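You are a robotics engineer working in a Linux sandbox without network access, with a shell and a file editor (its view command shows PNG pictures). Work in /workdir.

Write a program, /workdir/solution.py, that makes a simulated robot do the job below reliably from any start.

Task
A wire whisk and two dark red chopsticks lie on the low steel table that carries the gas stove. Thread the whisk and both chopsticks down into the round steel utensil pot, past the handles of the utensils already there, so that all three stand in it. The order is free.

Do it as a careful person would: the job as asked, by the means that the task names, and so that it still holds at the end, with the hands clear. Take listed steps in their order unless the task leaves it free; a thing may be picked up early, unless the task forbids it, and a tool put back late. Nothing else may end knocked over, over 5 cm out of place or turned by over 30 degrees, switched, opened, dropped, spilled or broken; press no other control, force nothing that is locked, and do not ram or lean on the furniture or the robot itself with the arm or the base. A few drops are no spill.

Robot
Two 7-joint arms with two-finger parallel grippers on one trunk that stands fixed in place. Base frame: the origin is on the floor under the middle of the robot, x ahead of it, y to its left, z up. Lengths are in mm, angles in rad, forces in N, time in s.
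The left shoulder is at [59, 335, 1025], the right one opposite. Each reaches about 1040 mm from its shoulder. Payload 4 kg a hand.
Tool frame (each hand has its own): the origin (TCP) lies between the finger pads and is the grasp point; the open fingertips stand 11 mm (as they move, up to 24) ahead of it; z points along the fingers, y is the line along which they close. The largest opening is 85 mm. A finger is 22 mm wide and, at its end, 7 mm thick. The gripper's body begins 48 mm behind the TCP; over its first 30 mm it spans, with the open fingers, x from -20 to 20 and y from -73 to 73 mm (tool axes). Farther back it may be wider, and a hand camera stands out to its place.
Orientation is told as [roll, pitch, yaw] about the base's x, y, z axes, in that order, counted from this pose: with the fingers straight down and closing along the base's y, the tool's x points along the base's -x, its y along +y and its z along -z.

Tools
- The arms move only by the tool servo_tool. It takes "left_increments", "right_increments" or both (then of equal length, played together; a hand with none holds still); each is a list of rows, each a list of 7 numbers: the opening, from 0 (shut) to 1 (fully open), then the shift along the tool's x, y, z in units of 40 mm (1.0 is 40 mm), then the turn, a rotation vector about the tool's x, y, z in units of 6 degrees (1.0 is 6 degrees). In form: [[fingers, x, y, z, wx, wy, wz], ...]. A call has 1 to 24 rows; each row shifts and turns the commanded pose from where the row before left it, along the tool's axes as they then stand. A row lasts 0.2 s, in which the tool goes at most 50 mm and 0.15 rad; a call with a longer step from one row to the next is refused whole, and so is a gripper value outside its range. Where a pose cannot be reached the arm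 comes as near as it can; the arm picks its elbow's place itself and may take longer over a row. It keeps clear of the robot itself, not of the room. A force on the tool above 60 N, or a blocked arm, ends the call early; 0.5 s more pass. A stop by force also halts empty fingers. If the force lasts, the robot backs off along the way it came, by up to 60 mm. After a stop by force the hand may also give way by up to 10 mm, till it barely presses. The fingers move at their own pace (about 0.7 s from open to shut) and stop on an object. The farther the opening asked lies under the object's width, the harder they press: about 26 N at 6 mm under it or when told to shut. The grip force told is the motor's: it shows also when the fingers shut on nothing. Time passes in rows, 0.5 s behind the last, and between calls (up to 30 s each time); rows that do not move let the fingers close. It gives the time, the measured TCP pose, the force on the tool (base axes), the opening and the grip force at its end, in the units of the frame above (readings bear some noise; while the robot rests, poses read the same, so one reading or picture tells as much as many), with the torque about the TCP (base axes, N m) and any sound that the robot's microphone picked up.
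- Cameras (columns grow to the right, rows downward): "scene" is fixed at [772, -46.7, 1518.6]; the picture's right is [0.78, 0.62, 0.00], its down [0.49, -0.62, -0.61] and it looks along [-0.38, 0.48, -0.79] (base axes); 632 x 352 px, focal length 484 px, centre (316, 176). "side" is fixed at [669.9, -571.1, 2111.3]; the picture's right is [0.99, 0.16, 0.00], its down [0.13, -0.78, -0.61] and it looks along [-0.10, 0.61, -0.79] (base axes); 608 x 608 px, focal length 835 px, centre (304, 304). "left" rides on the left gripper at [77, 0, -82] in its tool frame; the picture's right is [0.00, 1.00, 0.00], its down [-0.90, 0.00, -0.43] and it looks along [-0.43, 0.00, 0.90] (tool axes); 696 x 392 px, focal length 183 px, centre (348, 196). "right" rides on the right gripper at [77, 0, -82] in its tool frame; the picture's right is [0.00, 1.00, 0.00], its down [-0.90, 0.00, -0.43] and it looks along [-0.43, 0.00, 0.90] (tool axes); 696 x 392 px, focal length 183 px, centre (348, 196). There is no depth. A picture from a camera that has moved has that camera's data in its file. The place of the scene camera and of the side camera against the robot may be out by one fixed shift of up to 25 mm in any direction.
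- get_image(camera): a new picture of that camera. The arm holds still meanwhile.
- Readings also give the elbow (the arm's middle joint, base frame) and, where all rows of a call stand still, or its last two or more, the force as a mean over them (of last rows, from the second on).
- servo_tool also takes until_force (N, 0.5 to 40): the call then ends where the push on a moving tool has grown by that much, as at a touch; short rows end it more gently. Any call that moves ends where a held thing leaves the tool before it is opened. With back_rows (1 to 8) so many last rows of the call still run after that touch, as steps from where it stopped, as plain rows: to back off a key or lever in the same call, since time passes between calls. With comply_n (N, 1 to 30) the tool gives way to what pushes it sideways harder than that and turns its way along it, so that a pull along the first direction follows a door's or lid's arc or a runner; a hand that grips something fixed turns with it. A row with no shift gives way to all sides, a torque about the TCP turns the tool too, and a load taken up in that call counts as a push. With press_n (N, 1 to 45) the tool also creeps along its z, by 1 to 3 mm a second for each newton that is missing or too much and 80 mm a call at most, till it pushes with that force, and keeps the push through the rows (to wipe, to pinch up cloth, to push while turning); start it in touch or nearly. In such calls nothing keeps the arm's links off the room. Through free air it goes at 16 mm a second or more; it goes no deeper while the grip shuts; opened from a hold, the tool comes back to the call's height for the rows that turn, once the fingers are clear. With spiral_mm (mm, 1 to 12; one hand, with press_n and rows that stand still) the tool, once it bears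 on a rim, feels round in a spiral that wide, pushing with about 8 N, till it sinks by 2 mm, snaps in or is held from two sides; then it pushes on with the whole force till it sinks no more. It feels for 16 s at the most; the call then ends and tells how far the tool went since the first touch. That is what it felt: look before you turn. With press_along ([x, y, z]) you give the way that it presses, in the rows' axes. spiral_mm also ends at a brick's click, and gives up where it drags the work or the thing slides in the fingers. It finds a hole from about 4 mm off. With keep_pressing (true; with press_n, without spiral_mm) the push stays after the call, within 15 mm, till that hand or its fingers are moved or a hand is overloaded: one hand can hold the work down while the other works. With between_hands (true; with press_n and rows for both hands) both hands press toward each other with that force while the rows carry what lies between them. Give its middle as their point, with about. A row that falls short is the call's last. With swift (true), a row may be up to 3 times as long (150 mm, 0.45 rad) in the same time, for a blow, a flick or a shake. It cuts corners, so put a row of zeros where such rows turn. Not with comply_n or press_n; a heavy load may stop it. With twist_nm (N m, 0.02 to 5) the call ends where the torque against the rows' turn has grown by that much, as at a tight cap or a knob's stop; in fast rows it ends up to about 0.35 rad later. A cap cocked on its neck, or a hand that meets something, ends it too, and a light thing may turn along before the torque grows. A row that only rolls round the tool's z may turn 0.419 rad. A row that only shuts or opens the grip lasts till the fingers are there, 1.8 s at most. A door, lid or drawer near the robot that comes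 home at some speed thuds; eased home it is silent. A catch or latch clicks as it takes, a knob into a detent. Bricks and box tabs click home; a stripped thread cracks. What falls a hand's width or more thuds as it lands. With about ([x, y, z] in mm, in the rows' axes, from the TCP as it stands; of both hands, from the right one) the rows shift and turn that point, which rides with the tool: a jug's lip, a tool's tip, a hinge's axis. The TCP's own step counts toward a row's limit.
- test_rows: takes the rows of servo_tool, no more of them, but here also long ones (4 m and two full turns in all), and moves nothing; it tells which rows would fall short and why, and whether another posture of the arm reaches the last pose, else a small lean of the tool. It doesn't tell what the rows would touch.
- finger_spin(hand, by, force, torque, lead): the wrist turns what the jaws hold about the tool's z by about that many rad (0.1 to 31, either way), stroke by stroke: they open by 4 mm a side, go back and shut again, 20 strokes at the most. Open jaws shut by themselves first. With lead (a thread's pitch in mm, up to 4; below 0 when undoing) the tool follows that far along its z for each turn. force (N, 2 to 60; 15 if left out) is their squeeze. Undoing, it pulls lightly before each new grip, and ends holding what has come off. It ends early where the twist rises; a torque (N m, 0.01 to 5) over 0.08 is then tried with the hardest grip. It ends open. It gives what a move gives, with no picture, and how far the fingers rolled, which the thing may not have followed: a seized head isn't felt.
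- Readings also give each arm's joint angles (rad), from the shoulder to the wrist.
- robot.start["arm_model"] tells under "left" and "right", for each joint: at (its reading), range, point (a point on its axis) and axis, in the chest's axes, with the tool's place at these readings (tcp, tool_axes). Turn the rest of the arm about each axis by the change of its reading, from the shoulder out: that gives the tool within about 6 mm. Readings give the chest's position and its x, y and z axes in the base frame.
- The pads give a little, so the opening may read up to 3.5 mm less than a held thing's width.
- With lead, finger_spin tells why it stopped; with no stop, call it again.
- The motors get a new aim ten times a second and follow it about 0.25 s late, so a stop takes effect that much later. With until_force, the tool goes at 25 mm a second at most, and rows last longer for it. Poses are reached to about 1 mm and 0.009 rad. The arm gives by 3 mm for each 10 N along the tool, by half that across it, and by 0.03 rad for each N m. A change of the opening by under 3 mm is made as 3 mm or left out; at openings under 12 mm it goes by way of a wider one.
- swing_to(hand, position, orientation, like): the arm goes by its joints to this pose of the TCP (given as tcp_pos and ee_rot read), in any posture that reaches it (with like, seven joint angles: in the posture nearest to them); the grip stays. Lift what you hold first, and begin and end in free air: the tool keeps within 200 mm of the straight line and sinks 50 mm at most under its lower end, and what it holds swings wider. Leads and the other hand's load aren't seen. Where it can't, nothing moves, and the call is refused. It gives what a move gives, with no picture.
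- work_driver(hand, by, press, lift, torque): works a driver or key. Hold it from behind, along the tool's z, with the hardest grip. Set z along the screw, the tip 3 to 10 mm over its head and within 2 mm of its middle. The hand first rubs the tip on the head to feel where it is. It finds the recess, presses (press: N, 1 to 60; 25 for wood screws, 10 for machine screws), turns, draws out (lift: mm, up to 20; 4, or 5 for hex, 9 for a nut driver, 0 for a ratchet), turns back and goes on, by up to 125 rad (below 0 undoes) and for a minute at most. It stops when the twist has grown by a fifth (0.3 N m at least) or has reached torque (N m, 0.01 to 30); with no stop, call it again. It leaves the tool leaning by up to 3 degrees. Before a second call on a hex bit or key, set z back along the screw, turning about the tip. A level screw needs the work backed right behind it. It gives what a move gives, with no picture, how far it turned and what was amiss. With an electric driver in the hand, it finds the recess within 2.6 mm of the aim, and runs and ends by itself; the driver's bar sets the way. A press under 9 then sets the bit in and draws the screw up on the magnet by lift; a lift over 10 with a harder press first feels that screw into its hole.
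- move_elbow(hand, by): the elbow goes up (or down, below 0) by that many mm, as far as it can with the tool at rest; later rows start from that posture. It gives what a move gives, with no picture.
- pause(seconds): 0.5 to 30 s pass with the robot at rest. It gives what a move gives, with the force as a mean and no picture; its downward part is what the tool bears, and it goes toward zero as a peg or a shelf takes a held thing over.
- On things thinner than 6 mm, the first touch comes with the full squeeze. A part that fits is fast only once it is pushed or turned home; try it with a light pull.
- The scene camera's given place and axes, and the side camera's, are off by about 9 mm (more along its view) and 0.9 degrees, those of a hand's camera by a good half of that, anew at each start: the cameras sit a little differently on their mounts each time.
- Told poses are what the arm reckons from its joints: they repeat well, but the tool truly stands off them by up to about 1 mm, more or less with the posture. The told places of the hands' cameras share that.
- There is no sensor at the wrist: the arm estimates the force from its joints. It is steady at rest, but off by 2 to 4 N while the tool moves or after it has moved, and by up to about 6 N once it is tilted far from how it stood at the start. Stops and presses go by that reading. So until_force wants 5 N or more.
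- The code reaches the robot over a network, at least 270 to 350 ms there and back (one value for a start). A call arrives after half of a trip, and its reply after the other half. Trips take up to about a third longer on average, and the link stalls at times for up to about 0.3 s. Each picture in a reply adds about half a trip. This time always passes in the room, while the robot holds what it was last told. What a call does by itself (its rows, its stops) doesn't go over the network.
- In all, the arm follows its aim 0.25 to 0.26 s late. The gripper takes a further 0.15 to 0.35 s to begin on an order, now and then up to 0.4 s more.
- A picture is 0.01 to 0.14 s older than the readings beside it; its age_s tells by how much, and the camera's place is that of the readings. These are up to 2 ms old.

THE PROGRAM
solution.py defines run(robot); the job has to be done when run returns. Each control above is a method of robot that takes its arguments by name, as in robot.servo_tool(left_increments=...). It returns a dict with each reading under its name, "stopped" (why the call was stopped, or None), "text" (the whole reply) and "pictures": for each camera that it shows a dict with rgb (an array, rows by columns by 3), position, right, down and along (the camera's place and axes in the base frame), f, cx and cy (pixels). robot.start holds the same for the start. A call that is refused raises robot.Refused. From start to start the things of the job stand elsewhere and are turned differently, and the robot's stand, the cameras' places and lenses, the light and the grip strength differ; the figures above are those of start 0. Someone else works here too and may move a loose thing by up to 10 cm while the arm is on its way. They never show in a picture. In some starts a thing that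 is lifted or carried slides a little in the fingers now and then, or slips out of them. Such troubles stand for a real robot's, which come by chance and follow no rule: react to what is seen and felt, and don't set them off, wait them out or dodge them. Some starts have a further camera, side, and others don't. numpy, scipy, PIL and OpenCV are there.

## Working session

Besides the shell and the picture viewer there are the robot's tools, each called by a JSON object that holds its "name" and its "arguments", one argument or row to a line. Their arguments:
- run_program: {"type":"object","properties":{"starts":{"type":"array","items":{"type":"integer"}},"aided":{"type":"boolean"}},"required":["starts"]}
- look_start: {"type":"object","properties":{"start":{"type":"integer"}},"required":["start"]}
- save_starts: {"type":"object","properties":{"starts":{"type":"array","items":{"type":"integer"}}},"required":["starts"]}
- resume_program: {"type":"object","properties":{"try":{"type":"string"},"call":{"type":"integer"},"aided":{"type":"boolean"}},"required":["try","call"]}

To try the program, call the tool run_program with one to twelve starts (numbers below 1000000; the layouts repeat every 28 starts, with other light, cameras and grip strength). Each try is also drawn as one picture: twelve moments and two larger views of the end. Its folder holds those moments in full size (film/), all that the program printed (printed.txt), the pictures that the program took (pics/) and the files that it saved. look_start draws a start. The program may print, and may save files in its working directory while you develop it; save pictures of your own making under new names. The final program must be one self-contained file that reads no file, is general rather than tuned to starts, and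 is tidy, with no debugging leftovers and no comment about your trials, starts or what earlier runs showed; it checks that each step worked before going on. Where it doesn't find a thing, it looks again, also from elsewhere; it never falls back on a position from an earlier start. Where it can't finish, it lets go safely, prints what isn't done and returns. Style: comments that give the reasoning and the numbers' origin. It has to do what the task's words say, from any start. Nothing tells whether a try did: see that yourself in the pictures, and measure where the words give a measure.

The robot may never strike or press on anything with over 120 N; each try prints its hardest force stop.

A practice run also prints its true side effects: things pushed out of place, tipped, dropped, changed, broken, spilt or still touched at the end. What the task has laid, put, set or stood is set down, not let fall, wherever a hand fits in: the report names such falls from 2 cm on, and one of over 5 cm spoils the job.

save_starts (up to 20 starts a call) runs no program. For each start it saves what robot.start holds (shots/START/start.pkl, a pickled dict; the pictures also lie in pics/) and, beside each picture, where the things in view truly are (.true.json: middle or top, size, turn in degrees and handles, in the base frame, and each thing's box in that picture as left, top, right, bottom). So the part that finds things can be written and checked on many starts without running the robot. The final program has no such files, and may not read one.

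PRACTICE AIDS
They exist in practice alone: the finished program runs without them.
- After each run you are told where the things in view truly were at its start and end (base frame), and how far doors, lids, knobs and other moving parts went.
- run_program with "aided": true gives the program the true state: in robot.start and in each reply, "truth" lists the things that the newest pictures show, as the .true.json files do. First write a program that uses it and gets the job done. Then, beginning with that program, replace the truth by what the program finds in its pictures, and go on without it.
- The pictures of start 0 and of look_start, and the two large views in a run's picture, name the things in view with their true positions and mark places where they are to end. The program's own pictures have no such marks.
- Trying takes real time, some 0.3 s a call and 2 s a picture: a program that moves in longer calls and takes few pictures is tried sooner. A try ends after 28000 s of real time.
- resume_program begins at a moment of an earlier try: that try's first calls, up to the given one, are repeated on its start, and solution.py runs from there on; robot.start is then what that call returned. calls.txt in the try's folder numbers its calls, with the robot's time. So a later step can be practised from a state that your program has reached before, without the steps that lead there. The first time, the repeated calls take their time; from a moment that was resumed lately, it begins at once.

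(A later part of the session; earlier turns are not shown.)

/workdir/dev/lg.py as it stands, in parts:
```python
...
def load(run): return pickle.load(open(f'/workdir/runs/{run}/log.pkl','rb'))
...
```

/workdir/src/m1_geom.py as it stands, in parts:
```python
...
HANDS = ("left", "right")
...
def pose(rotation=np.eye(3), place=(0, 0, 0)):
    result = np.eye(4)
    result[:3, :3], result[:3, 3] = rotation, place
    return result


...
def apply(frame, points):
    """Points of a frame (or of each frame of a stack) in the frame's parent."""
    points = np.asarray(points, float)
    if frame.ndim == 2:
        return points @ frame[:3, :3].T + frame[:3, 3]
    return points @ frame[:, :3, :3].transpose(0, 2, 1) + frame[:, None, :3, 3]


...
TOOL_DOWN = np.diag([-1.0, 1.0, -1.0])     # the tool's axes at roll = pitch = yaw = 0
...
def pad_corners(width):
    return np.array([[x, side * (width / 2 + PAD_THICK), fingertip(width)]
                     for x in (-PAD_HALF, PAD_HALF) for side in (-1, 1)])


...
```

View /workdir/runs/013_start0/film.png

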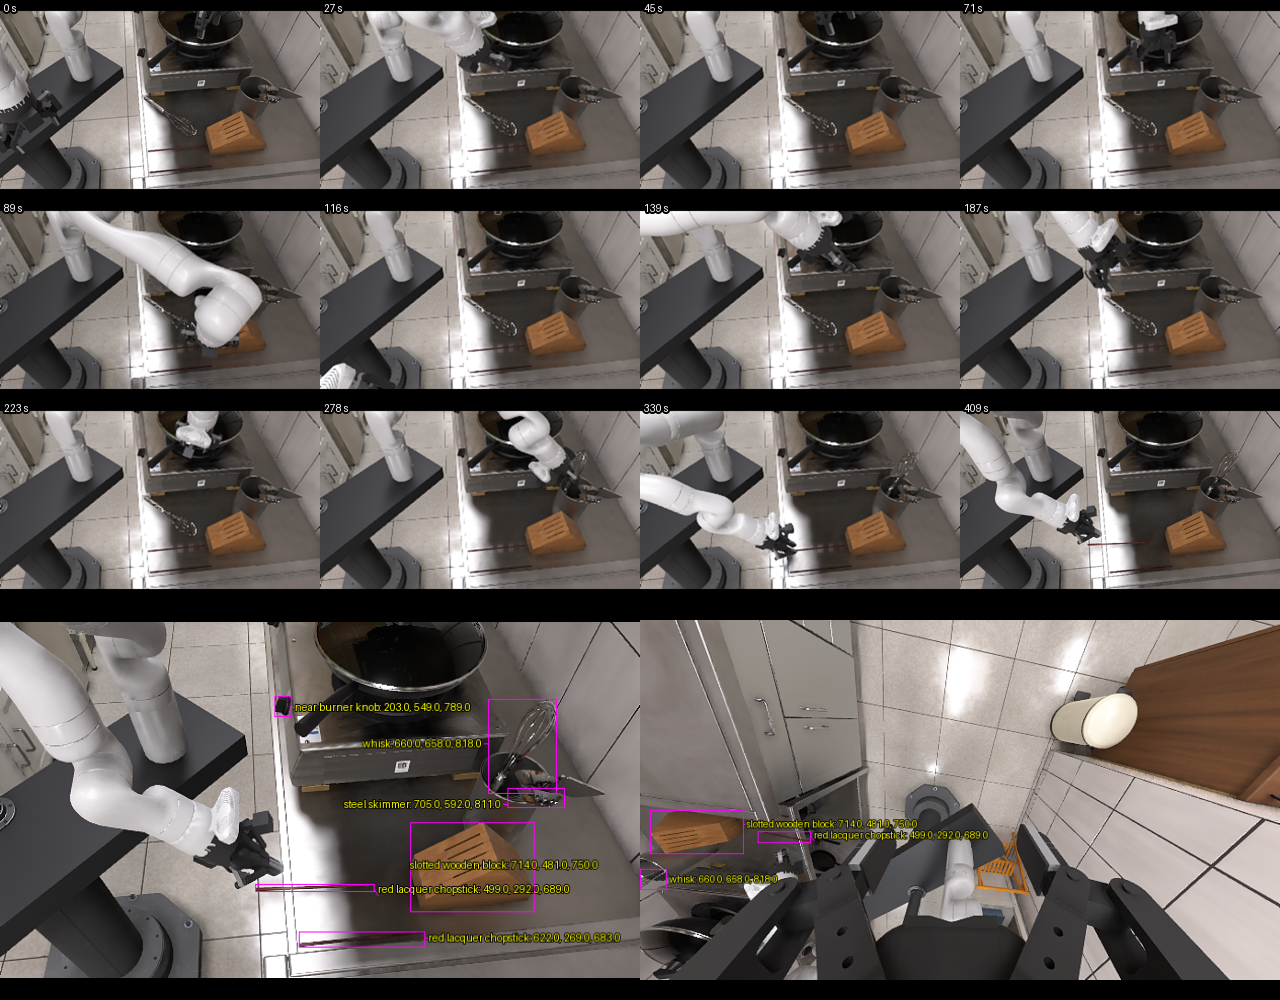

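```bash
cd /workdir/dev && cat > grips.py <<'EOF'
from data import *
def toolof(r,h): return pose(Rotation.from_euler('xyz',r[h+'_ee_rot']).as_matrix()@TOOL_DOWN,r[h+'_tcp_pos'])
for run in sys.argv[1:]:
    L=load(run)
    for i,(n,kw,r) in enumerate(L):
        for h in HANDS:
            rows=kw.get(h+'_increments')
            if rows and rows[0]==[0.0]*7 and 3<r[h+'_width']<9 and r[h+'_tcp_pos'][2]<740:
                T=toolof(r,h); c=apply(T,pad_corners(6)*[1,.3,1])[:,2]-680
                p=[x[2] for x in L[:i] if h+'_width' in x[2]]
                nxt=[x[2] for x in L[i+1:] if h+'_width' in x[2]][0]
                print(run,i,h,'pitch %.0f'%np.degrees(np.arcsin(-T[2,0])),'corner %.1f'%c.min(),'touch %.1f'%(apply(toolof(p[-2],h),pad_corners(20))[:,2].min()-680),'Ft',np.round(p[-2][h+'_force']),'F',np.round(r[h+'_force']),'w',r[h+'_width'],'grip',r[h+'_gripper_force'],'then w',nxt[h+'_width'],(nxt['stopped'] or '')[:40])
EOF
python grips.py 013_start0 013_start1 011_start2 011_start4 012_start3 012_start5 012_start6 012_start8 012_start11 012_start13 012_start17; python - <<'EOF'
from data import *
L=load('013_start0')
for i in (143,144,172,173,175): print(i,L[i][0],L[i][2]['text'][:700].replace('\n',' | '),'\n')
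EOF
```

```text
013_start0 143 left pitch -40 corner 0.9 touch -0.1 Ft [ 2. -0.  1.] F [ 1. -1.  0.] w 6.0 grip 24.9 then w 0.0 stopped in row 5 (left hand): the held t
013_start0 172 left pitch -40 corner 0.9 touch -0.1 Ft [ 1. -3.  1.] F [-0. -0.  2.] w 6.0 grip 24.6 then w 6.0 
013_start1 132 right pitch -21 corner 0.2 touch -0.2 Ft [-1. -2.  1.] F [-0. -2.  0.] w 6.1 grip 19.3 then w 6.1 
013_start1 199 left pitch -30 corner -0.4 touch -0.6 Ft [1. 1. 0.] F [0. 2. 0.] w 6.1 grip 19.6 then w 6.1 
011_start2 129 right pitch -31 corner 0.3 touch -0.3 Ft [2. 1. 1.] F [2. 1. 1.] w 5.9 grip 32.0 then w 5.9 
011_start2 170 right pitch -20 corner 0.5 touch -0.7 Ft [0. 1. 2.] F [0. 1. 0.] w 5.9 grip 31.8 then w 5.9 
011_start4 131 left pitch -30 corner -0.4 touch -0.2 Ft [-1.  3. -0.] F [-1.  2. -1.] w 6.0 grip 19.5 then w 6.0 
011_start4 173 left pitch -20 corner -0.0 touch -0.2 Ft [-1.  1.  0.] F [-1.  1. -0.] w 6.0 grip 19.8 then w 6.0 
012_start3 147 left pitch -19 corner 0.7 touch -0.1 Ft [1. 1. 2.] F [2. 1. 1.] w 6.1 grip 36.5 then w 6.1 
012_start3 213 left pitch -30 corner 0.6 touch 0.1 Ft [-0.  1.  1.] F [-0.  0.  0.] w 6.1 grip 36.4 then w 6.1 
012_start5 126 left pitch -40 corner 1.1 touch 0.6 Ft [-3. -3.  3.] F [-2. -3.  3.] w 6.0 grip 30.4 then w 6.0 
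012_start5 197 left pitch -29 corner 1.3 touch 0.3 Ft [-2. -0.  3.] F [-2. -1.  2.] w 6.0 grip 31.1 then w 6.0 
012_start6 199 right pitch -30 corner 0.5 touch -0.1 Ft [0. 0. 1.] F [ 0. -0.  0.] w 6.1 grip 32.6 then w 6.1 
012_start6 264 right pitch -0 corner 0.8 touch -0.2 Ft [ 0. -1.  1.] F [ 1. -1.  1.] w 6.1 grip 32.5 then w 6.1 
012_start8 173 left pitch -30 corner 0.2 touch -0.3 Ft [ 2.  0. -1.] F [ 3.  0. -0.] w 6.1 grip 26.0 then w 6.1 
012_start8 245 left pitch -30 corner -0.4 touch -0.3 Ft [0. 0. 0.] F [ 2. -1. -2.] w 6.1 grip 26.2 then w 6.1 
012_start11 124 left pitch -30 corner 1.1 touch -0.2 Ft [ 1.  1. -1.] F [ 2.  1. -2.] w 5.9 grip 39.0 then w 5.9 
012_start11 186 left pitch -30 corner 1.0 touch 0.2 Ft [-1. -1.  0.] F [-0. -0. -1.] w 5.9 grip 38.0 then w 5.9 
012_start13 126 right pitch -20 corner 0.9 touch 0.0 Ft [ 0. -3.  2.] F [-0. -2.  1.] w 6.0 grip 36.6 then w 6.0 
012_start13 193 right pitch -10 corner 0.9 touch -0.1 Ft [-1. -0.  2.] F [ 0. -1.  1.] w 6.0 grip 36.4 then w 6.0 
012_start17 110 right pitch 0 corner 0.5 touch -0.1 Ft [1. 1. 2.] F [ 1. -1.  1.] w 6.0 grip 25.6 then w 6.0 
012_start17 182 right pitch -19 corner -0.4 touch -0.3 Ft [1. 0. 1.] F [1. 0. 0.] w 6.0 grip 25.6 then w 6.0 
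143 servo_tool t: 335.8 | left_tcp_pos: [501.2, 260.3, 706.7] | left_ee_rot: [-0.002, 0.698, -2.361] | left_force: [1.3, -0.9, 0.5] | left_mean force: [1.31, -0.99, 0.49] | left_ft_torque: [0.2, 0.02, 0.11] | left_width: 6.0 | left_gripper_force: 24.9 | left_joint angles: [1.154, 1.159, 0.777, 2.128, -0.122, -0.014, -1.44] | left_elbow: [223.2, -21.2, 1188.9] | right_tcp_pos: [374.7, -550.9, 1194.6] | right_ee_rot: [0.002, -0.004, 2.531] | right_force: [0.0, -1.7, -1.7] | right_mean force: [-0.05, -1.7, -1.69] | right_ft_torque: [0.34, -0.12, 0.11] | right_width: 85.2 | right_gripper_force: 0.1 | right_joint angles: [-0.511, 0.183, 0.136, 1.176, -0.024, 1.785, 0.03] | right_elbow: [124.9, -372.9, 1438.0] | left joints allow a turn about the to 

144 servo_tool t: 337.5 | left_tcp_pos: [474.3, 233.0, 752.0] | left_ee_rot: [0.0, 0.698, -2.361] | left_force: [1.2, -0.9, -0.1] | left_ft_torque: [0.19, 0.1, 0.1] | left_width: 0.0 | left_gripper_force: 19.0 | left_joint angles: [1.299, 1.051, 0.853, 2.168, -0.129, 0.113, -1.435] | left_elbow: [165.9, -22.1, 1229.9] | right_tcp_pos: [374.8, -551.0, 1194.5] | right_ee_rot: [0.002, -0.004, 2.531] | right_force: [0.0, -1.4, -1.6] | right_ft_torque: [0.32, -0.08, 0.13] | right_width: 85.2 | right_gripper_force: 0.0 | right_joint angles: [-0.511, 0.185, 0.136, 1.176, -0.023, 1.785, 0.03] | right_elbow: [124.9, -372.9, 1438.0] | left joints allow a turn about the tool's z of: [5.934, -2.793] | chest position: [-0.1, -0.0, 1024.7] | chest axes: [[1 

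172 servo_tool t: 404.4 | left_tcp_pos: [485.4, 280.1, 706.7] | left_ee_rot: [-0.003, 0.698, -2.39] | left_force: [-0.4, -0.3, 1.5] | left_mean force: [-0.26, -0.34, 1.45] | left_ft_torque: [0.09, 0.01, -0.01] | left_width: 6.0 | left_gripper_force: 24.6 | left_joint angles: [0.702, 0.986, 0.159, 2.204, -1.271, -0.581, -0.12] | left_elbow: [332.0, 107.0, 1255.9] | right_tcp_pos: [374.7, -550.9, 1194.6] | right_ee_rot: [0.002, -0.004, 2.531] | right_force: [-0.1, -1.2, -2.0] | right_mean force: [-0.11, -1.26, -2.01] | right_ft_torque: [0.1, 0.02, 0.03] | right_width: 85.2 | right_gripper_force: 0.0 | right_joint angles: [-0.511, 0.183, 0.136, 1.176, -0.024, 1.785, 0.03] | right_elbow: [124.9, -372.9, 1438.0] | left joints allow a turn about the 

173 servo_tool t: 406.7 | left_tcp_pos: [442.0, 240.1, 776.6] | left_ee_rot: [-0.003, 0.698, -2.39] | left_force: [-1.2, -2.2, -0.7] | left_ft_torque: [0.42, -0.04, 0.05] | left_width: 6.0 | left_gripper_force: 0.0 | left_joint angles: [0.859, 0.773, 0.134, 2.264, -1.67, -0.606, 0.188] | left_elbow: [257.1, 111.0, 1325.2] | right_tcp_pos: [374.7, -551.0, 1194.5] | right_ee_rot: [0.002, -0.004, 2.531] | right_force: [-0.1, -1.3, -2.0] | right_ft_torque: [0.11, 0.03, 0.03] | right_width: 85.2 | right_gripper_force: 0.1 | right_joint angles: [-0.511, 0.185, 0.136, 1.176, -0.024, 1.785, 0.03] | right_elbow: [124.9, -372.9, 1438.0] | left joints allow a turn about the tool's z of: [2.793, -4.538] | chest position: [-0.1, -0.0, 1024.7] | chest axes: 

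175 swing_to t: 408.7 | left_tcp_pos: [442.3, 240.4, 776.2] | left_ee_rot: [-0.003, 0.698, -2.39] | left_force: [-0.7, -1.5, -0.4] | left_ft_torque: [0.36, 0.0, 0.06] | left_width: 0.0 | left_gripper_force: 18.8 | left_joint angles: [0.857, 0.775, 0.134, 2.262, -1.67, -0.606, 0.187] | left_elbow: [257.2, 110.1, 1324.8] | right_tcp_pos: [374.7, -551.0, 1194.6] | right_ee_rot: [0.002, -0.004, 2.531] | right_force: [-0.1, -1.3, -2.1] | right_ft_torque: [0.11, 0.02, 0.03] | right_width: 85.2 | right_gripper_force: 0.1 | right_joint angles: [-0.511, 0.183, 0.136, 1.176, -0.024, 1.785, 0.03] | right_elbow: [124.9, -372.9, 1438.0] | chest position: [-0.1, -0.0, 1024.7] | chest axes: [[1.0, 0.0, 0.0], [0.0, 1.0, 0.0], [0.0, 0.0, 1.0]] | stopped (lef 
```

```bash
cd /workdir; cat build.sh; wc -l src/*; cat src/m1_geom.py src/m2_world.py
```

```text
cd /workdir; cat src/m1_geom.py src/m2_world.py src/m3_motion.py src/m4_plan.py src/m5a_view.py src/m5b_room.py src/m5c_items.py src/m6_job.py > solution.py
[ "$1" = dev ] && cat dev/rec.py >> solution.py
python -c "import ast;ast.parse(open('/workdir/solution.py').read())"; wc -l solution.py
  172 src/m1_geom.py
  123 src/m2_world.py
  207 src/m3_motion.py
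  196 src/m4_plan.py
  227 src/m5a_view.py
   45 src/m5b_room.py
  163 src/m5c_items.py
  351 src/m6_job.py
 1484 total
import collections
import copy
import itertools

import cv2
import numpy as np
from scipy import ndimage, optimize
from scipy.spatial.transform import Rotation

HANDS = ("left", "right")
WANTED = ["whisk", "chopstick", "chopstick"]
X, Y, Z = np.eye(3)
RNG = np.random.default_rng(0)


# ---------------------------------------------------------------- geometry
# Lengths are in mm. A pose is a 4 x 4 matrix, in the base frame unless said otherwise.

def unit(v):
    v = np.asarray(v, float)
    return v / np.linalg.norm(v, axis=-1, keepdims=True)


def turn(axis, degrees):
    return Rotation.from_rotvec(unit(axis) * np.radians(degrees)).as_matrix()


def pose(rotation=np.eye(3), place=(0, 0, 0)):
    result = np.eye(4)
    result[:3, :3], result[:3, 3] = rotation, place
    return result


def upright(place, yaw):
    return pose(turn(Z, yaw), place)


def axes(z, x_hint):
    """The rotation with this z axis whose x axis is nearest to the hint."""
    z = unit(z)
    x = unit(x_hint - z * np.dot(x_hint, z))
    return np.column_stack([x, np.cross(z, x), z])


def shifted(frame, step):
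    result = np.array(frame)
    result[..., :3, 3] += step
    return result


def apply(frame, points):
    """Points of a frame (or of each frame of a stack) in the frame's parent."""
    points = np.asarray(points, float)
    if frame.ndim == 2:
        return points @ frame[:3, :3].T + frame[:3, 3]
    return points @ frame[:, :3, :3].transpose(0, 2, 1) + frame[:, None, :3, 3]


def local(frame, points):
    return (np.asarray(points, float) - frame[:3, 3]) @ frame[:3, :3]


def box_distance(points, low, high):
    out = np.maximum(np.subtract(low, points), points - np.asarray(high))
    return np.linalg.norm(np.maximum(out, 0), axis=-1) + np.minimum(out.max(-1), 0)


def drum_distance(points, centre, radius, top):
    """Distance from an upright cylinder that reaches down without end."""
    out = np.hypot(points[..., 0] - centre[0], points[..., 1] - centre[1]) - radius
    up = points[..., 2] - top
    return np.hypot(np.maximum(out, 0), np.maximum(up, 0)) + np.minimum(np.maximum(out, up), 0)


def rod_distance(points, a, b, radius):
    points, span = points - np.asarray(a), np.subtract(b, a)
    share = np.clip(points @ span / (span @ span), 0, 1)
    return np.linalg.norm(points - share[..., None] * span, axis=-1) - radius


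# ---------------------------------------------------------------- the robot's shape

TOOL_DOWN = np.diag([-1.0, 1.0, -1.0])     # the tool's axes at roll = pitch = yaw = 0
FULL_OPENING = 85.0
PAD_HALF, PAD_THICK = 11.0, 7.0

# The hand camera in the tool frame: its axes are the picture's right, its down and the view.
CAMERA = pose(axes([-0.43, 0, 0.90], Y), (77, 0, -82))


def fingertip(width):
    """How far the fingertips stand ahead of the TCP: they ride on 57.5 mm links, from
    11 mm when open to 24 mm when shut."""
    return np.sqrt(57.5 ** 2 - (width / 2 - 5.5) ** 2) - 33.0


def pad_corners(width):
    return np.array([[x, side * (width / 2 + PAD_THICK), fingertip(width)]
                     for x in (-PAD_HALF, PAD_HALF) for side in (-1, 1)])


def hand_balls(width):
    """The hand as balls (x, y, z, radius) in the tool frame, measured from its outline in
    pictures. The first four are the corners of the fingertips."""
    half, tip, share = width / 2, fingertip(width), width / FULL_OPENING
    bend = np.array([half + 25.5, tip - 51])
    knuckle = np.array([55.3 + 6.7 * share, -63.5 - 23.5 * share])
    finger = [(7.5, half + 3.5, tip - 3.5, 3.5), (7.5, half + 5, tip - 19, 5),
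              (7, half + 11, tip - 37, 8), (6, *bend, 7.5), (5, *(bend + knuckle) / 2, 8),
              (5, *knuckle, 8.5), (12, half / 2 + 12, tip / 2 - 60, 9)]
    balls = [(sx * x, sy * y, z, r) for x, y, z, r in finger for sx in (-1, 1) for sy in (-1, 1)]
    balls += [(0, 16, -88, 31), (0, -16, -88, 31), (0, 0, -122, 41), (-38, 0, -102, 21)]
    balls += [(0, 0, z, 45) for z in (-155, -190, -230, -270, -310)]
    balls += [(81, 0, -98, 27), (55, 0, -125, 22)]                  # camera and its bracket
    balls += [(62, y, -155, 25) for y in (-28, 0, 28)]              # the housing behind it
    return np.array(balls, float)


class Arm:
    """Kinematics of one arm, from the joint axes that the robot tells at the start."""

    def __init__(self, start, hand):
        model = start["arm_model"][hand]
        chest = pose(np.array(start["chest axes"], float).T, start["chest position"])
        self.at = np.array(model["at"])
        self.low, self.high = np.array(model["range"]).T
        self.points = apply(chest, model["point"])
        self.axes = unit(np.array(model["axis"]) @ chest[:3, :3].T)
        rotation = Rotation.from_matrix(np.array(model["tool_axes"]).T).as_matrix()
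        self.tool = chest @ pose(rotation, model["tcp"])
        self.cross = np.array([np.cross(np.eye(3), axis) for axis in self.axes])
        self.shoulder = self.points[1]

    def forward(self, q):
        """Tool poses, joint places and joint axes for a stack of postures."""
        angle = np.atleast_2d(q) - self.at
        n = len(angle)
        rotation, shift = np.broadcast_to(np.eye(3), (n, 3, 3)), np.zeros((n, 3))
        points, directions = np.empty((n, 7, 3)), np.empty((n, 7, 3))
        for j, cross in enumerate(self.cross):
            points[:, j] = rotation @ self.points[j] + shift
            directions[:, j] = rotation @ self.axes[j]
            a = angle[:, j, None, None]
            rotation = rotation @ (np.eye(3) + np.sin(a) * cross + (1 - np.cos(a)) * (cross @ cross))
            shift = points[:, j] - rotation @ self.points[j]
        moved = np.tile(np.eye(4), (n, 1, 1))
        moved[:, :3, :3], moved[:, :3, 3] = rotation, shift
        return moved @ self.tool, points, directions

    def inverse(self, goal, q, steps=30, margin=0.12):
        """Damped least squares from the postures q; gives postures and which of them arrived.
        The margin keeps the joints off their stops, where rows would fall short."""
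        q = np.array(np.atleast_2d(q), float)
        lever = 400.0       # weighs 400 mm like one rad
        for _ in range(steps):
            tool, points, directions = self.forward(q)
            spin = goal[..., :3, :3] @ tool[:, :3, :3].transpose(0, 2, 1)
            error = np.c_[(goal[..., :3, 3] - tool[:, :3, 3]) / lever,
                          Rotation.from_matrix(spin).as_rotvec()]
            rates = np.concatenate(
                [np.cross(directions, tool[:, None, :3, 3] - points) / lever, directions], 2)
            gram = rates.transpose(0, 2, 1) @ rates + 1e-3 * np.eye(6)
            step = (rates @ np.linalg.solve(gram, error[..., None]))[..., 0]
            step *= np.minimum(1, 0.4 / (abs(step).max(1, keepdims=True) + 1e-9))
            q = np.clip(q + step, self.low + margin, self.high - margin)
        return q, np.linalg.norm(error, axis=1) < 0.003

    def strain(self, q):
        """A cost that favours a high elbow, joints far from their stops and a bent arm."""
        elbow = self.forward(q)[1][:, 3, 2] - self.shoulder[2]
        q = np.atleast_2d(q)
        return (2 * (q / self.high) ** 10).sum(1) - elbow / 300 + 4 * np.maximum(0.7 - q[:, 3], 0)


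# ---------------------------------------------------------------- the shapes of the things
# Sizes were measured by triangulation with the hand cameras. Where the shapes stand is
# found anew in every run.
#
# The bay is the strip of table between the worktop (right) and the stove (left). Its frame
# has the origin at the table top's front right corner, x to the wall, y to the stove.

FAR = 3000
TABLE = ((0, 0, -FAR), (680, FAR, 0))
FURNITURE = [
    ((0, 0, -30), (17, FAR, 7)),                # the table's raised front lip
    ((680, -FAR, -FAR), (FAR, FAR, FAR)),       # wall
    ((-32, -FAR, 78), (680, -5, 120)),          # worktop
    ((-25, -FAR, -FAR), (680, -17, 80)),        # cabinet under it
    ((-32, -FAR, 0), (680, -290, 420)),         # whatever stands on the worktop
    ((37, 374, 0), (470, 1100, 148)),           # stove
    ((48, 366, 135), (470, 1100, 157)),         # its top plate
    ((15, 490, 0), (470, 1100, 200)),           # its knobs and pan supports
    ((230, 235, 695), (680, 1400, FAR)),        # hood, in two steps
    ((40, 235, 800), (680, 1400, FAR)),
]
FILLED_BAY = ((0, 0, 0), (680, 380, 300))       # stands for the block and the pot till they are found
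WOK = ((265, 545), 168, 345)                    # centre, radius, top of the lid's knob
WOK_HANDLE = ((155, 422, 245), (52, 310, 262), 16)

# The knife block in its own frame (origin under its middle): side outline (x, z), half width.
BLOCK_OUTLINE = np.array([(-100, 0), (-100, 50), (5, 140), (100, 32), (100, 0)], float)
BLOCK_HALF = 45

# The pot in its own frame (origin under its middle); its three utensils lean toward -y.
POT_RADIUS, POT_RIM, POT_FLOOR = 60, 150, 4
HANDLES = [((-9, -30, 120), (-33, -85, 210), 18), ((13, -25, 120), (19, -91, 210), 15)]    # as rods
HEADS = [((-32, -100, 230), (-33, -112, 243), 42), ((28, -90, 225), (30, -110, 255), 48)]

# Radius against length, for the whisk from its handle's end. A chopstick tapers a little, but
# the fingers read 6 mm at either end, so its ends are not told apart.
PROFILES = {
    "whisk": ([0, 13, 120, 130, 176, 196, 216, 237, 262, 280, 289],
              [6, 10, 10, 7, 17, 21, 24.5, 28, 25, 14, 3]),
    "chopstick": ([0, 220], [3, 3]),
}


class Item:
    """The whisk or a chopstick, given by the two ends of its axis in the profile's order."""

    def __init__(self, kind, first, last):
        self.kind = kind
        self.length = PROFILES[kind][0][-1]
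        self.ends = np.array([first, last], float)
        self.middle = self.ends.mean(0)
        self.along = unit(self.ends[1] - self.ends[0])

    @classmethod
    def lying(cls, kind, middle, heading, table):
        """An item at rest on the table. The whisk lies on its handle's end and on two of
        its ten wires, which lifts its axis from 9 to 30 mm."""
        half = PROFILES[kind][0][-1] / 2 * np.array([np.cos(heading), np.sin(heading)])
        low, high = (9, 30) if kind == "whisk" else (3, 3)
        return cls(kind, [*(middle[:2] - half), table + low], [*(middle[:2] + half), table + high])

    def at(self, s):
        return self.middle + np.multiply.outer(np.asarray(s) - self.length / 2, self.along)

    def radius(self, s):
        return np.interp(s, *PROFILES[self.kind])

    def balls(self):
        s = np.linspace(3, self.length - (25 if self.kind == "whisk" else 3), 12)
        return np.c_[self.at(s), self.radius(s)]

    def rods(self):
        parts = [(3, 217, 3)]
        if self.kind == "whisk":
            parts = [(8, 150, 10), (170, 200, 19), (225, 261, 28)]
        return [(self.at(a), self.at(b), radius) for a, b, radius in parts]

    def moved(self, frame):
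        return Item(self.kind, *apply(frame, self.ends))


class World:
    """What is known of the room, as a distance field."""

    def __init__(self, bay):
        self.bay, self.block, self.pot = bay, None, None
        self.doubt = 30         # how far the shapes may be off; they count as that much larger
        self.lying = []         # the items seen on the table
        self.standing = []      # rods round what has been put into the pot, in the pot's frame

    @property
    def table(self):
        return self.bay[2, 3]

    def block_distance(self, points):
        points = local(self.block, points)
        sides = np.diff(BLOCK_OUTLINE, axis=0)
        normals = unit(sides[:, ::-1] * [-1, 1])
        out = (points[..., ::2] @ normals.T - (BLOCK_OUTLINE[:-1] * normals).sum(1)).max(-1)
        aside = abs(points[..., 1]) - BLOCK_HALF
        return np.hypot(np.maximum(out, 0), np.maximum(aside, 0)) + np.minimum(np.maximum(out, aside), 0)

    def distance(self, points, skip=()):
        """Signed distance to the nearest thing; skip may hold "table" and items."""
        in_bay = local(self.bay, points)
        boxes = FURNITURE if "table" in skip else FURNITURE + [TABLE]
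        parts = [box_distance(in_bay, *box) for box in boxes]
        parts += [drum_distance(in_bay, *WOK), rod_distance(in_bay, *WOK_HANDLE)]
        if self.pot is None:
            parts.append(box_distance(in_bay, *FILLED_BAY))
        else:
            in_pot = local(self.pot, points)
            parts += [self.block_distance(points), drum_distance(in_pot, (0, 0), POT_RADIUS, POT_RIM)]
            parts += [rod_distance(in_pot, *rod) for rod in HANDLES + HEADS + self.standing]
        parts += [rod_distance(points, *rod)
                  for item in self.lying if item not in skip for rod in item.rods()]
        return np.min(parts, axis=0) - self.doubt

    def gap(self, tools, balls, skip=()):
        """The least clearance of balls that ride on the tool, for each pose of a stack."""
        return (self.distance(apply(tools, balls[:, :3]), skip) - balls[:, 3]).min(-1)
```

```bash
cd /workdir; cat src/m3_motion.py src/m4_plan.py
```

```text
# ---------------------------------------------------------------- moving

class Setback(Exception):
    """A step did not work; the hand is to be freed and the scene looked at anew."""


def other(hand):
    return HANDS[hand == "left"]


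class Body:
    """The robot's controls, with the newest readings kept."""

    def __init__(self, robot):
        self.robot, self.reading = robot, robot.start
        self.arms = {hand: Arm(robot.start, hand) for hand in HANDS}
        self.opening = dict.fromkeys(HANDS, FULL_OPENING)       # as last ordered
        self.held = dict.fromkeys(HANDS)                        # an Item in the tool frame
        self.world = None
        self.hands = []         # those that reach the bay
        self.failed = []        # tool poses at the table that led to a setback

    def tool(self, hand):
        rotation = Rotation.from_euler("xyz", self.reading[hand + "_ee_rot"]).as_matrix()
        return pose(rotation @ TOOL_DOWN, self.reading[hand + "_tcp_pos"])

    def joints(self, hand):
        return np.array(self.reading[hand + "_joint angles"])

    def width(self, hand):
        return self.reading[hand + "_width"]

    def rows(self, hand, rows, **stops):
        """Plays rows; tells why they were stopped, if they were."""
        for first in range(0, len(rows), 24):
            self.reading = self.robot.servo_tool(**{hand + "_increments": rows[first:first + 24]}, **stops)
            if self.reading["stopped"]:
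                return self.reading["stopped"]
        return None

    def fingers(self, hand, opening):
        """Five still rows cover the gripper's delay and its travel."""
        self.opening[hand] = opening
        self.rows(hand, [[opening / FULL_OPENING] + [0.0] * 6] * 5)

    def follow(self, hand, goals, step, **stops):
        """Straight moves from pose to pose, in rows of at most step mm and 0.07 rad."""
        rows = []
        for now, goal in zip([self.tool(hand), *goals], goals):
            shift = goal[:3, 3] - now[:3, 3]
            spin = Rotation.from_matrix(now[:3, :3].T @ goal[:3, :3]).as_rotvec()
            n = int(max(np.linalg.norm(shift) / step, np.linalg.norm(spin) / 0.07)) + 1
            for i in range(n):
                rotation = now[:3, :3] @ Rotation.from_rotvec(spin * i / n).as_matrix()
                rows.append([self.opening[hand] / FULL_OPENING, *(rotation.T @ shift / n / 40).tolist(),
                             *(spin / n / np.radians(6)).tolist()])
        return self.rows(hand, rows, **stops)

    def line(self, hand, goal, step=25, **stops):
        return self.follow(hand, [goal], step, **stops)

    def feel(self, hand, goal, force, expected=0, step=5):
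        """Goes toward a pose until something is touched; gives the way that was left.
        The force estimate wanders by up to 4 N, so a touch with more than the expected way
        left counts only if a second push gets no farther."""
        left = np.inf
        for _ in range(10):
            stopped = self.line(hand, goal, step, until_force=force)
            before, left = left, np.linalg.norm(goal[:3, 3] - self.tool(hand)[:3, 3])
            if not stopped or left <= expected or before - left < 2 or self.lost(hand):
                break
        return left

    def lost(self, hand):
        """Whether the fingers have shut on nothing: a chopstick reads 6 mm."""
        return self.held[hand] is not None and self.width(hand) < 2

    def balls(self, hand):
        balls = hand_balls(self.width(hand))
        return balls if self.held[hand] is None else np.r_[balls, self.held[hand].balls()]

    def robot_rods(self, hand):
        """The trunk and the other arm, as rods."""
        joints = self.arms[other(hand)].forward(self.joints(other(hand)))[1][0]
        tool, shoulder = self.tool(other(hand)), self.arms[hand].shoulder
        foot = shoulder * [1, 1, 0] + [0, 0, 690]       # the beam that carries both arms
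        return [(joints[1], joints[3], 60), (joints[3], joints[5], 55), (joints[5], tool[:3, 3], 50),
                (apply(tool, [30, 0, -150]), apply(tool, [30, 0, -50]), 80),
                (foot, foot * [1, -1, 1], 130), (foot, shoulder, 70), (foot * [1, -1, 1], joints[1], 70)]

    def gap(self, hand, q, balls, skip=(), alone=False):
        """Clearance of the arm and of what rides on its tool, for a stack of postures;
        alone leaves the rest of the robot out."""
        tools, joints, _ = self.arms[hand].forward(q)
        share = np.linspace(0, 0.8, 5)[:, None]
        forearm = joints[:, 3, None] * (1 - share) + joints[:, 5, None] * share
        points = np.concatenate([apply(tools, balls[:, :3]), forearm], 1)
        parts = [self.world.distance(points, skip)]
        if not alone:
            parts += [rod_distance(points, *rod) - 30 for rod in self.robot_rods(hand)]
        return (np.min(parts, axis=0) - np.r_[balls[:, 3], [52] * 5]).min(1)

    def route(self, hand, goal, room):
        """Postures that lead to the goal posture with room mm to spare (less near the ends,
        if they are tight), or None. Two knots between the ends are optimised, from several
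        guesses. What is carried is kept low over the bay, where it can be picked up again."""
        arm, start, balls = self.arms[hand], self.joints(hand), self.balls(hand)
        ends = np.array([start, goal])
        end_gaps, end_places = self.gap(hand, ends, balls), arm.forward(ends)[0][:, :3, 3]

        def postures(knots, count):
            knots = knots.reshape(-1, 2, 7)
            chain = np.concatenate([ends[None, :1].repeat(len(knots), 0), knots,
                                    ends[None, 1:].repeat(len(knots), 0)], 1)
            t = np.linspace(0, 3, count)
            return np.maximum(0, 1 - abs(t[:, None] - np.arange(4))) @ chain, chain

        def shortfall(q):
            places = arm.forward(q)[0][:, :3, 3]
            away = np.linalg.norm(places[:, None] - end_places, axis=2)
            return np.minimum(room, (end_gaps + 0.15 * away).min(1)) - self.gap(hand, q, balls)

        def residuals(knots):
            q, chain = postures(knots, 31)
            n, q = len(q), q.reshape(-1, 7)
            parts = [np.maximum(shortfall(q), 0) / 4, np.diff(chain, axis=1) * [2, 2, 1.4, 1.4, .8, .8, .5]]
            if self.held[hand] is not None:
                middle = local(self.world.bay, apply(arm.forward(q)[0], [self.held[hand].middle])[:, 0])
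                parts.append(np.maximum(box_distance(middle, (130, 80, 0), (450, 290, 280)), 0) / 150)
            return np.concatenate([part.reshape(n, -1) for part in parts], 1)

        def slopes(knots):
            values = residuals(knots + np.r_[np.zeros((1, 14)), 2e-3 * np.eye(14)])
            return (values[1:] - values[0]).T / 2e-3

        def clear(knots):
            return shortfall(postures(knots, 151)[0][0]).max() < 0.25 * room - 3

        straight = (start + np.outer([1 / 3, 2 / 3], goal - start)).ravel()
        if self.held[hand] is None and clear(straight):
            return ends
        bounds = np.tile(arm.low + 0.05, 2), np.tile(arm.high - 0.05, 2)
        for spread in (0.0, 0.7, 1.0, 1.0, 1.5, 1.5, 2.0, 2.0):
            noise = RNG.normal(size=(40, 7)) * [.2, .25, .3, .35, .5, .4, .5]
            guesses = np.clip(straight + spread * np.tile(noise, 2), *bounds)[:40 if spread else 1]
            guess = guesses[np.argmin((residuals(guesses) ** 2).sum(1))]
            knots = optimize.least_squares(lambda k: residuals(k)[0], guess, slopes, bounds,
                                           max_nfev=25, ftol=0.005).x
            if clear(knots):
                return postures(knots, 4)[0][0]
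        return None

    def travel(self, hand, goal):
        """Swings to a posture along a clear route, in hops of at most 0.7 rad a joint, over
        which the robot's own way between two postures stays close to the planned one."""
        for room in (25, 14):
            route = self.route(hand, goal, room)
            if route is not None:
                break
        else:
            raise Setback("no clear way for the %s arm" % hand)
        for a, b in zip(route, route[1:]):
            hops = int(abs(b - a).max() / 0.7) + 1
            for q in np.linspace(a, b, hops + 1)[1:]:
                self.swing(hand, q)

    def swing(self, hand, q):
        """One hop. Where the robot refuses it, as it may with a straight wrist, the tool follows
        the same path in rows."""
        arm = self.arms[hand]
        tool = arm.forward(q)[0][0]
        try:
            self.reading = self.robot.swing_to(
                hand=hand, position=tool[:3, 3].tolist(), like=q.tolist(),
                orientation=Rotation.from_matrix(tool[:3, :3] @ TOOL_DOWN).as_euler("xyz").tolist())
            stopped = self.reading["stopped"]
        except self.robot.Refused:
            stopped = self.follow(hand, arm.forward(np.linspace(self.joints(hand), q, 6)[1:])[0], 20)
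        if stopped or self.lost(hand):
            raise Setback("a swing ended early: %s" % (stopped or "the hand is empty"))

    def best_postures(self, hand, goals, balls, skip=(), near=None, alone=False):
        """For each pose of a stack, the most comfortable clear posture and its cost
        (infinite where there is none)."""
        arm, seeds = self.arms[hand], 16
        near = self.joints(hand) if near is None else near
        toward = goals[:, :3, 3].mean(0) - arm.shoulder
        q = [0, 0.8, 0, 1.2, 0, 0.8, 0] + RNG.uniform(-1, 1, (len(goals), seeds, 7)) * [.8, .4, 1.1, .4, 2, .8, 3]
        q[..., 0] += np.arctan2(toward[1], toward[0]) * arm.axes[0, 2]
        q[:, 0] = near
        q, arrived = arm.inverse(np.repeat(goals, seeds, 0), q.reshape(-1, 7))
        cost = arm.strain(q) + 0.15 * np.linalg.norm(q - near, axis=1)
        cost[~arrived] = np.inf
        if arrived.any():
            gap = self.gap(hand, q[arrived], balls, skip, alone)
            cost[arrived] += np.where(gap > 0, np.maximum(15 - gap, 0) / 10, np.inf)
        best = cost.reshape(-1, seeds).argmin(1) + seeds * np.arange(len(goals))
        return q[best], cost[best]

    def go(self, hand, goals, penalties=0):
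        """Travels to the best of some poses."""
        q, cost = self.best_postures(hand, np.array(goals), self.balls(hand))
        if not np.isfinite(cost.min()):
            raise Setback("out of the %s arm's reach" % hand)
        self.travel(hand, q[np.argmin(cost + penalties)])


# ---------------------------------------------------------------- choosing grips

APPROACH = 90           # the straight way in and out along the fingers
OPENINGS = {"whisk": 62.0, "chopstick": 20.0}       # about 8 mm of room on either side
GRIP_ROOM = 4           # the least clearance of the hand at a grip: twice the error of the survey

# The utensils leave a gap 36 mm wide along the pot's near wall. The slots are in the pot's
# frame: the foot on the floor, and a lean of 10 degrees away from the hand and the utensils'
# heads, so that what is let go settles out of the way. Later slots are for when one is blocked.
SLOTS = {"whisk": [(-38, 10), (-40, 0), (-34, 19), (-36, 6)],
         "chopstick": [(-42, -17), (-46, -8), (-37, -24), (-40, -12)]}
SLOT_AXIS = turn(Z, 56) @ turn(Y, 10) @ Z
# A held item's lower end is known to about 10 mm only, so it passes the rim at these points,
# some 30 mm from the wall and the handles, and goes over to its slot inside the pot.
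ENTRIES = {"whisk": (-10, 20), "chopstick": (-22, 2)}
# Rods round where an item's upper part comes to rest after it is let go.
STANDING = {"whisk": ((20, 45, 200), (38, 55, 255), 35), "chopstick": ((-22, 45, 150), (-8, 62, 200), 15)}


def grips(item, table):
    """Tool poses that take an item near the end that will be up, as (pose, the item in the tool
    frame with its lower end first, cost). That end stays over the rim, so the hand can set the
    item down on the pot's floor. A tool pitched toward the lower end comes in from higher up."""
    if item.kind == "whisk":
        # On the neck, which wedges in the pads when it hangs. The ten wires lie 36 degrees
        # apart, and a roll of 18 degrees puts two on each pad: on one it would swivel.
        options = itertools.product([0], (200, 210), (-12, 0, 12, 24), (-18, 18, 0))
    else:
        options = itertools.product([0, 1], (208, 198, 190), (0, 10, 20, 30, 40), [0])
    width = OPENINGS[item.kind]
    for low, s, pitch, roll in options:
        down = item.along * (1 if low else -1)
        across = unit(np.cross(down, Z))
        z = turn(down, roll) @ turn(across, pitch) @ np.cross(down, across)
        rotation = axes(z, down)
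        # The pad's edge that is farthest from the lower end lies at s; it reaches as deep
        # as the table allows, but no more than 12 mm past the axis.
        edge = item.at(item.length - s if low else s)
        tool = pose(rotation, edge - rotation @ [-PAD_HALF, 0, fingertip(width)])
        spare = apply(tool, pad_corners(width))[:, 2].min() - table - (2 if item.kind == "whisk" else 0.5)
        tool = shifted(tool, z * min(spare / -z[2], 12))
        if item.kind == "whisk":
            cost = 2.0 * (roll == 0) + abs(pitch - 24) / 30
        else:
            cost = abs(pitch - 40) / 15 + abs(s - 203) / 25
        in_hand = item.moved(np.linalg.inv(tool))
        yield tool, Item(item.kind, *in_hand.ends[::-1]) if low else in_hand, cost


def way_in(tool, length=APPROACH, count=5):
    """Poses along the fingers' line, from the pose itself backward."""
    return shifted(np.tile(tool, (count, 1, 1)), -np.outer(np.linspace(0, length, count), tool[:3, 2]))


def clear_grips(world, item, skip=()):
    """The grips that the hand fits in at and that lift the item freely, the best first."""
    found, skip = [], ("table", item, *skip)
    for tool, in_hand, cost in grips(item, world.table):
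        way = way_in(tool)
        room = world.gap(way, hand_balls(OPENINGS[item.kind]), skip).min()
        rubbing = world.gap(way, in_hand.balls(), skip)
        if room >= GRIP_ROOM and rubbing.min() >= min(rubbing[0], 4) - 1:
            found.append((tool, in_hand, cost + max(14 - room, 0) / 4))
    return sorted(found, key=lambda grip: grip[2])


def descent(world, kind, slot):
    """The lower end's way from over the rim into a slot, as shifts from its last place."""
    foot = np.array([*slot, POT_FLOOR])
    way = [(*ENTRIES[kind], POT_RIM + 30), (*ENTRIES[kind], POT_RIM - 20)]
    way += [foot + SLOT_AXIS * height for height in (115, 75, 45, 20, 0)]
    return (way - foot) @ world.pot[:3, :3].T


def settings(world, in_hand, slot):
    """Tool poses that stand a held item in a slot, from all sides that the hand fits in
    from, with their costs."""
    foot, up = apply(world.pot, [*slot, POT_FLOOR]), world.pot[:3, :3] @ SLOT_AXIS
    from_item = np.linalg.inv(pose(axes(in_hand.along, Z), in_hand.ends[0]))
    tools = np.array([pose(axes(up, world.pot[:3, :3] @ turn(Z, heading) @ X), foot) @ from_item
                      for heading in range(-60, 90, 10)])
    balls = hand_balls(OPENINGS[in_hand.kind])
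    room = np.min([world.gap(shifted(tools, step), balls) for step in descent(world, in_hand.kind, slot)], 0)
    return tools[room > 0], np.maximum(20 - room[room > 0], 0) / 4


def plan_setting(body, hand, in_hand, slot, near):
    """The best (cost, posture over the pot, tool pose in the pot) for setting a held item in, or None."""
    tools, costs = settings(body.world, in_hand, slot)
    if not len(tools):
        return None
    arm = body.arms[hand]
    q, strain = body.best_postures(hand, tools, hand_balls(OPENINGS[in_hand.kind]), near=near, alone=True)
    for step in descent(body.world, in_hand.kind, slot)[[4, 2, 0]]:
        q, arrived = arm.inverse(shifted(tools, step), q, steps=8)
        costs = np.where(arrived, costs, np.inf)
    costs = costs + strain + arm.strain(q)
    best = np.argmin(costs)
    return (costs[best], q[best], tools[best]) if np.isfinite(costs[best]) else None


def postures_before(body, hand, tools, width, skip):
    """For tool poses at the table: the postures at the start of the way in, and their costs."""
    arm = body.arms[hand]
    q, costs = body.best_postures(hand, tools, hand_balls(width), skip, alone=True)
    q, arrived = arm.inverse(shifted(tools, -APPROACH * tools[:, :3, 2]), q, steps=10)
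    for failed in body.failed:      # within 8 mm and about 8 degrees it would be the same try again
        costs += 4 * (abs((tools - failed) * [60, 60, 60, 1]).max((1, 2)) < 8)
    return q, np.where(arrived, costs + arm.strain(q), np.inf)


def plan_pick(body, item, skip=()):
    """The best (hand, posture before the grip, index into grips) from which the item can
    also be set into the pot, or None."""
    found = clear_grips(body.world, item, skip)[:16]
    best = None
    for hand in body.hands if found else ():
        tools = np.array([grip[0] for grip in found])
        q, costs = postures_before(body, hand, tools, OPENINGS[item.kind], ("table", item, *skip))
        costs = costs + [grip[2] for grip in found]
        for i in np.argsort(costs)[:5]:
            if np.isfinite(costs[i]):
                setting = plan_setting(body, hand, found[i][1], SLOTS[item.kind][0], q[i])
                if setting and (best is None or costs[i] + setting[0] < best[0]):
                    best = costs[i] + setting[0], hand, q[i], found[i][0], found[i][1]
    return best and best[1:]


def nudges(world, item):
    """Pushes from the side, as (point on the item, way of the push, the item afterward).
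    An item rests on its two ends; pushed near one, it turns about the other."""
    if item.kind == "whisk":
        options = [(160, 10), (180, 10), (30, 237), (60, 237)]
    else:
        options = [(205, 0), (175, 0), (145, 0), (15, 220), (45, 220), (75, 220)]
    for (s, rest), side, length in itertools.product(options, (1, -1), (20, 35, 50, 65, 85)):
        point, pivot = item.at(s), item.at(rest)
        push = side * length * unit(np.cross(item.along, Z))
        angle = np.degrees(np.arctan(np.cross(point - pivot, push)[2] / (s - rest) ** 2))
        yield s, push, item.moved(upright(pivot, angle) @ pose(place=-pivot))


def pushing_tools(world, item, s, push):
    """Poses of the shut hand beside an item, 7 mm off it and 2 mm over the table, that
    stay clear through the push, with their costs. Leaning the way it pushes, the hand
    gets in beside a wall."""
    ahead = unit(push)
    corners, tools, costs = pad_corners(0), [], []
    for lean, pitch, spin in itertools.product((5, 15, 25, 35), (-25, 0, 25), range(0, 360, 45)):
        z = turn(np.cross(ahead, Z), lean).T @ turn(ahead, pitch) @ -Z
        rotation = axes(z, ahead) @ turn(Z, spin)
        tips = corners @ rotation.T
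        lowest = tips[np.argmin(tips[:, 2])]
        # The leaning finger overhangs its lowest corner up to the item's height.
        off = item.radius(s) + 7 + (item.at(s)[2] - world.table) * np.tan(np.radians(lean))
        place = item.at(s) - ahead * (off + ((tips - lowest) @ ahead).max())
        place[2] = world.table + 2
        tools.append(pose(rotation, place - lowest))
        costs.append(abs(lean - 15) / 20 + abs(pitch) / 25 + 1.5 * (spin % 90 > 0))
    tools, balls, skip = np.array(tools), hand_balls(0), ("table", item)
    room = np.min([world.gap(shifted(tools, push * share - back * tools[:, :3, 2]), balls, skip)
                   for share in (0, 0.6, 1.2) for back in (0, APPROACH / 2, APPROACH)], 0)
    fits = room >= GRIP_ROOM
    return tools[fits], (costs + np.maximum(12 - room, 0) / 3)[fits]


def plan_nudge(body, item):
    """The best (hand, posture before it, tool pose, way) of a push that leaves the item where
    it can be taken, or None."""
    world, outcomes = body.world, []
    before = world.gap(pose()[None], item.balls(), ("table", item))[0]
    for s, push, after in nudges(world, item):
        room = world.gap(pose()[None], after.balls(), ("table", item))[0]
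        found = room >= min(before, 4) - 1 and clear_grips(world, after, (item,))
        if found:
            outcomes.append((found[0][2] + np.linalg.norm(push) / 100, s, push, after))
    tried = 0
    for _, s, push, after in sorted(outcomes, key=lambda outcome: outcome[0]):
        tools, costs = pushing_tools(world, item, s, push)
        if not len(tools):
            continue
        keep = np.argsort(costs)[:24]
        options = []
        for hand in body.hands:
            q, strain = postures_before(body, hand, tools[keep], 0, ("table", item))
            i = np.argmin(strain + costs[keep])
            options.append((strain[i] + costs[keep][i], hand, q[i], tools[keep][i], push + 7 * unit(push)))
        best = min(options, key=lambda option: option[0])
        if np.isfinite(best[0]) and plan_pick(body, after, (item,)):
            return best[1:]
        tried += 1
        if tried == 10:
            break
    return None
```

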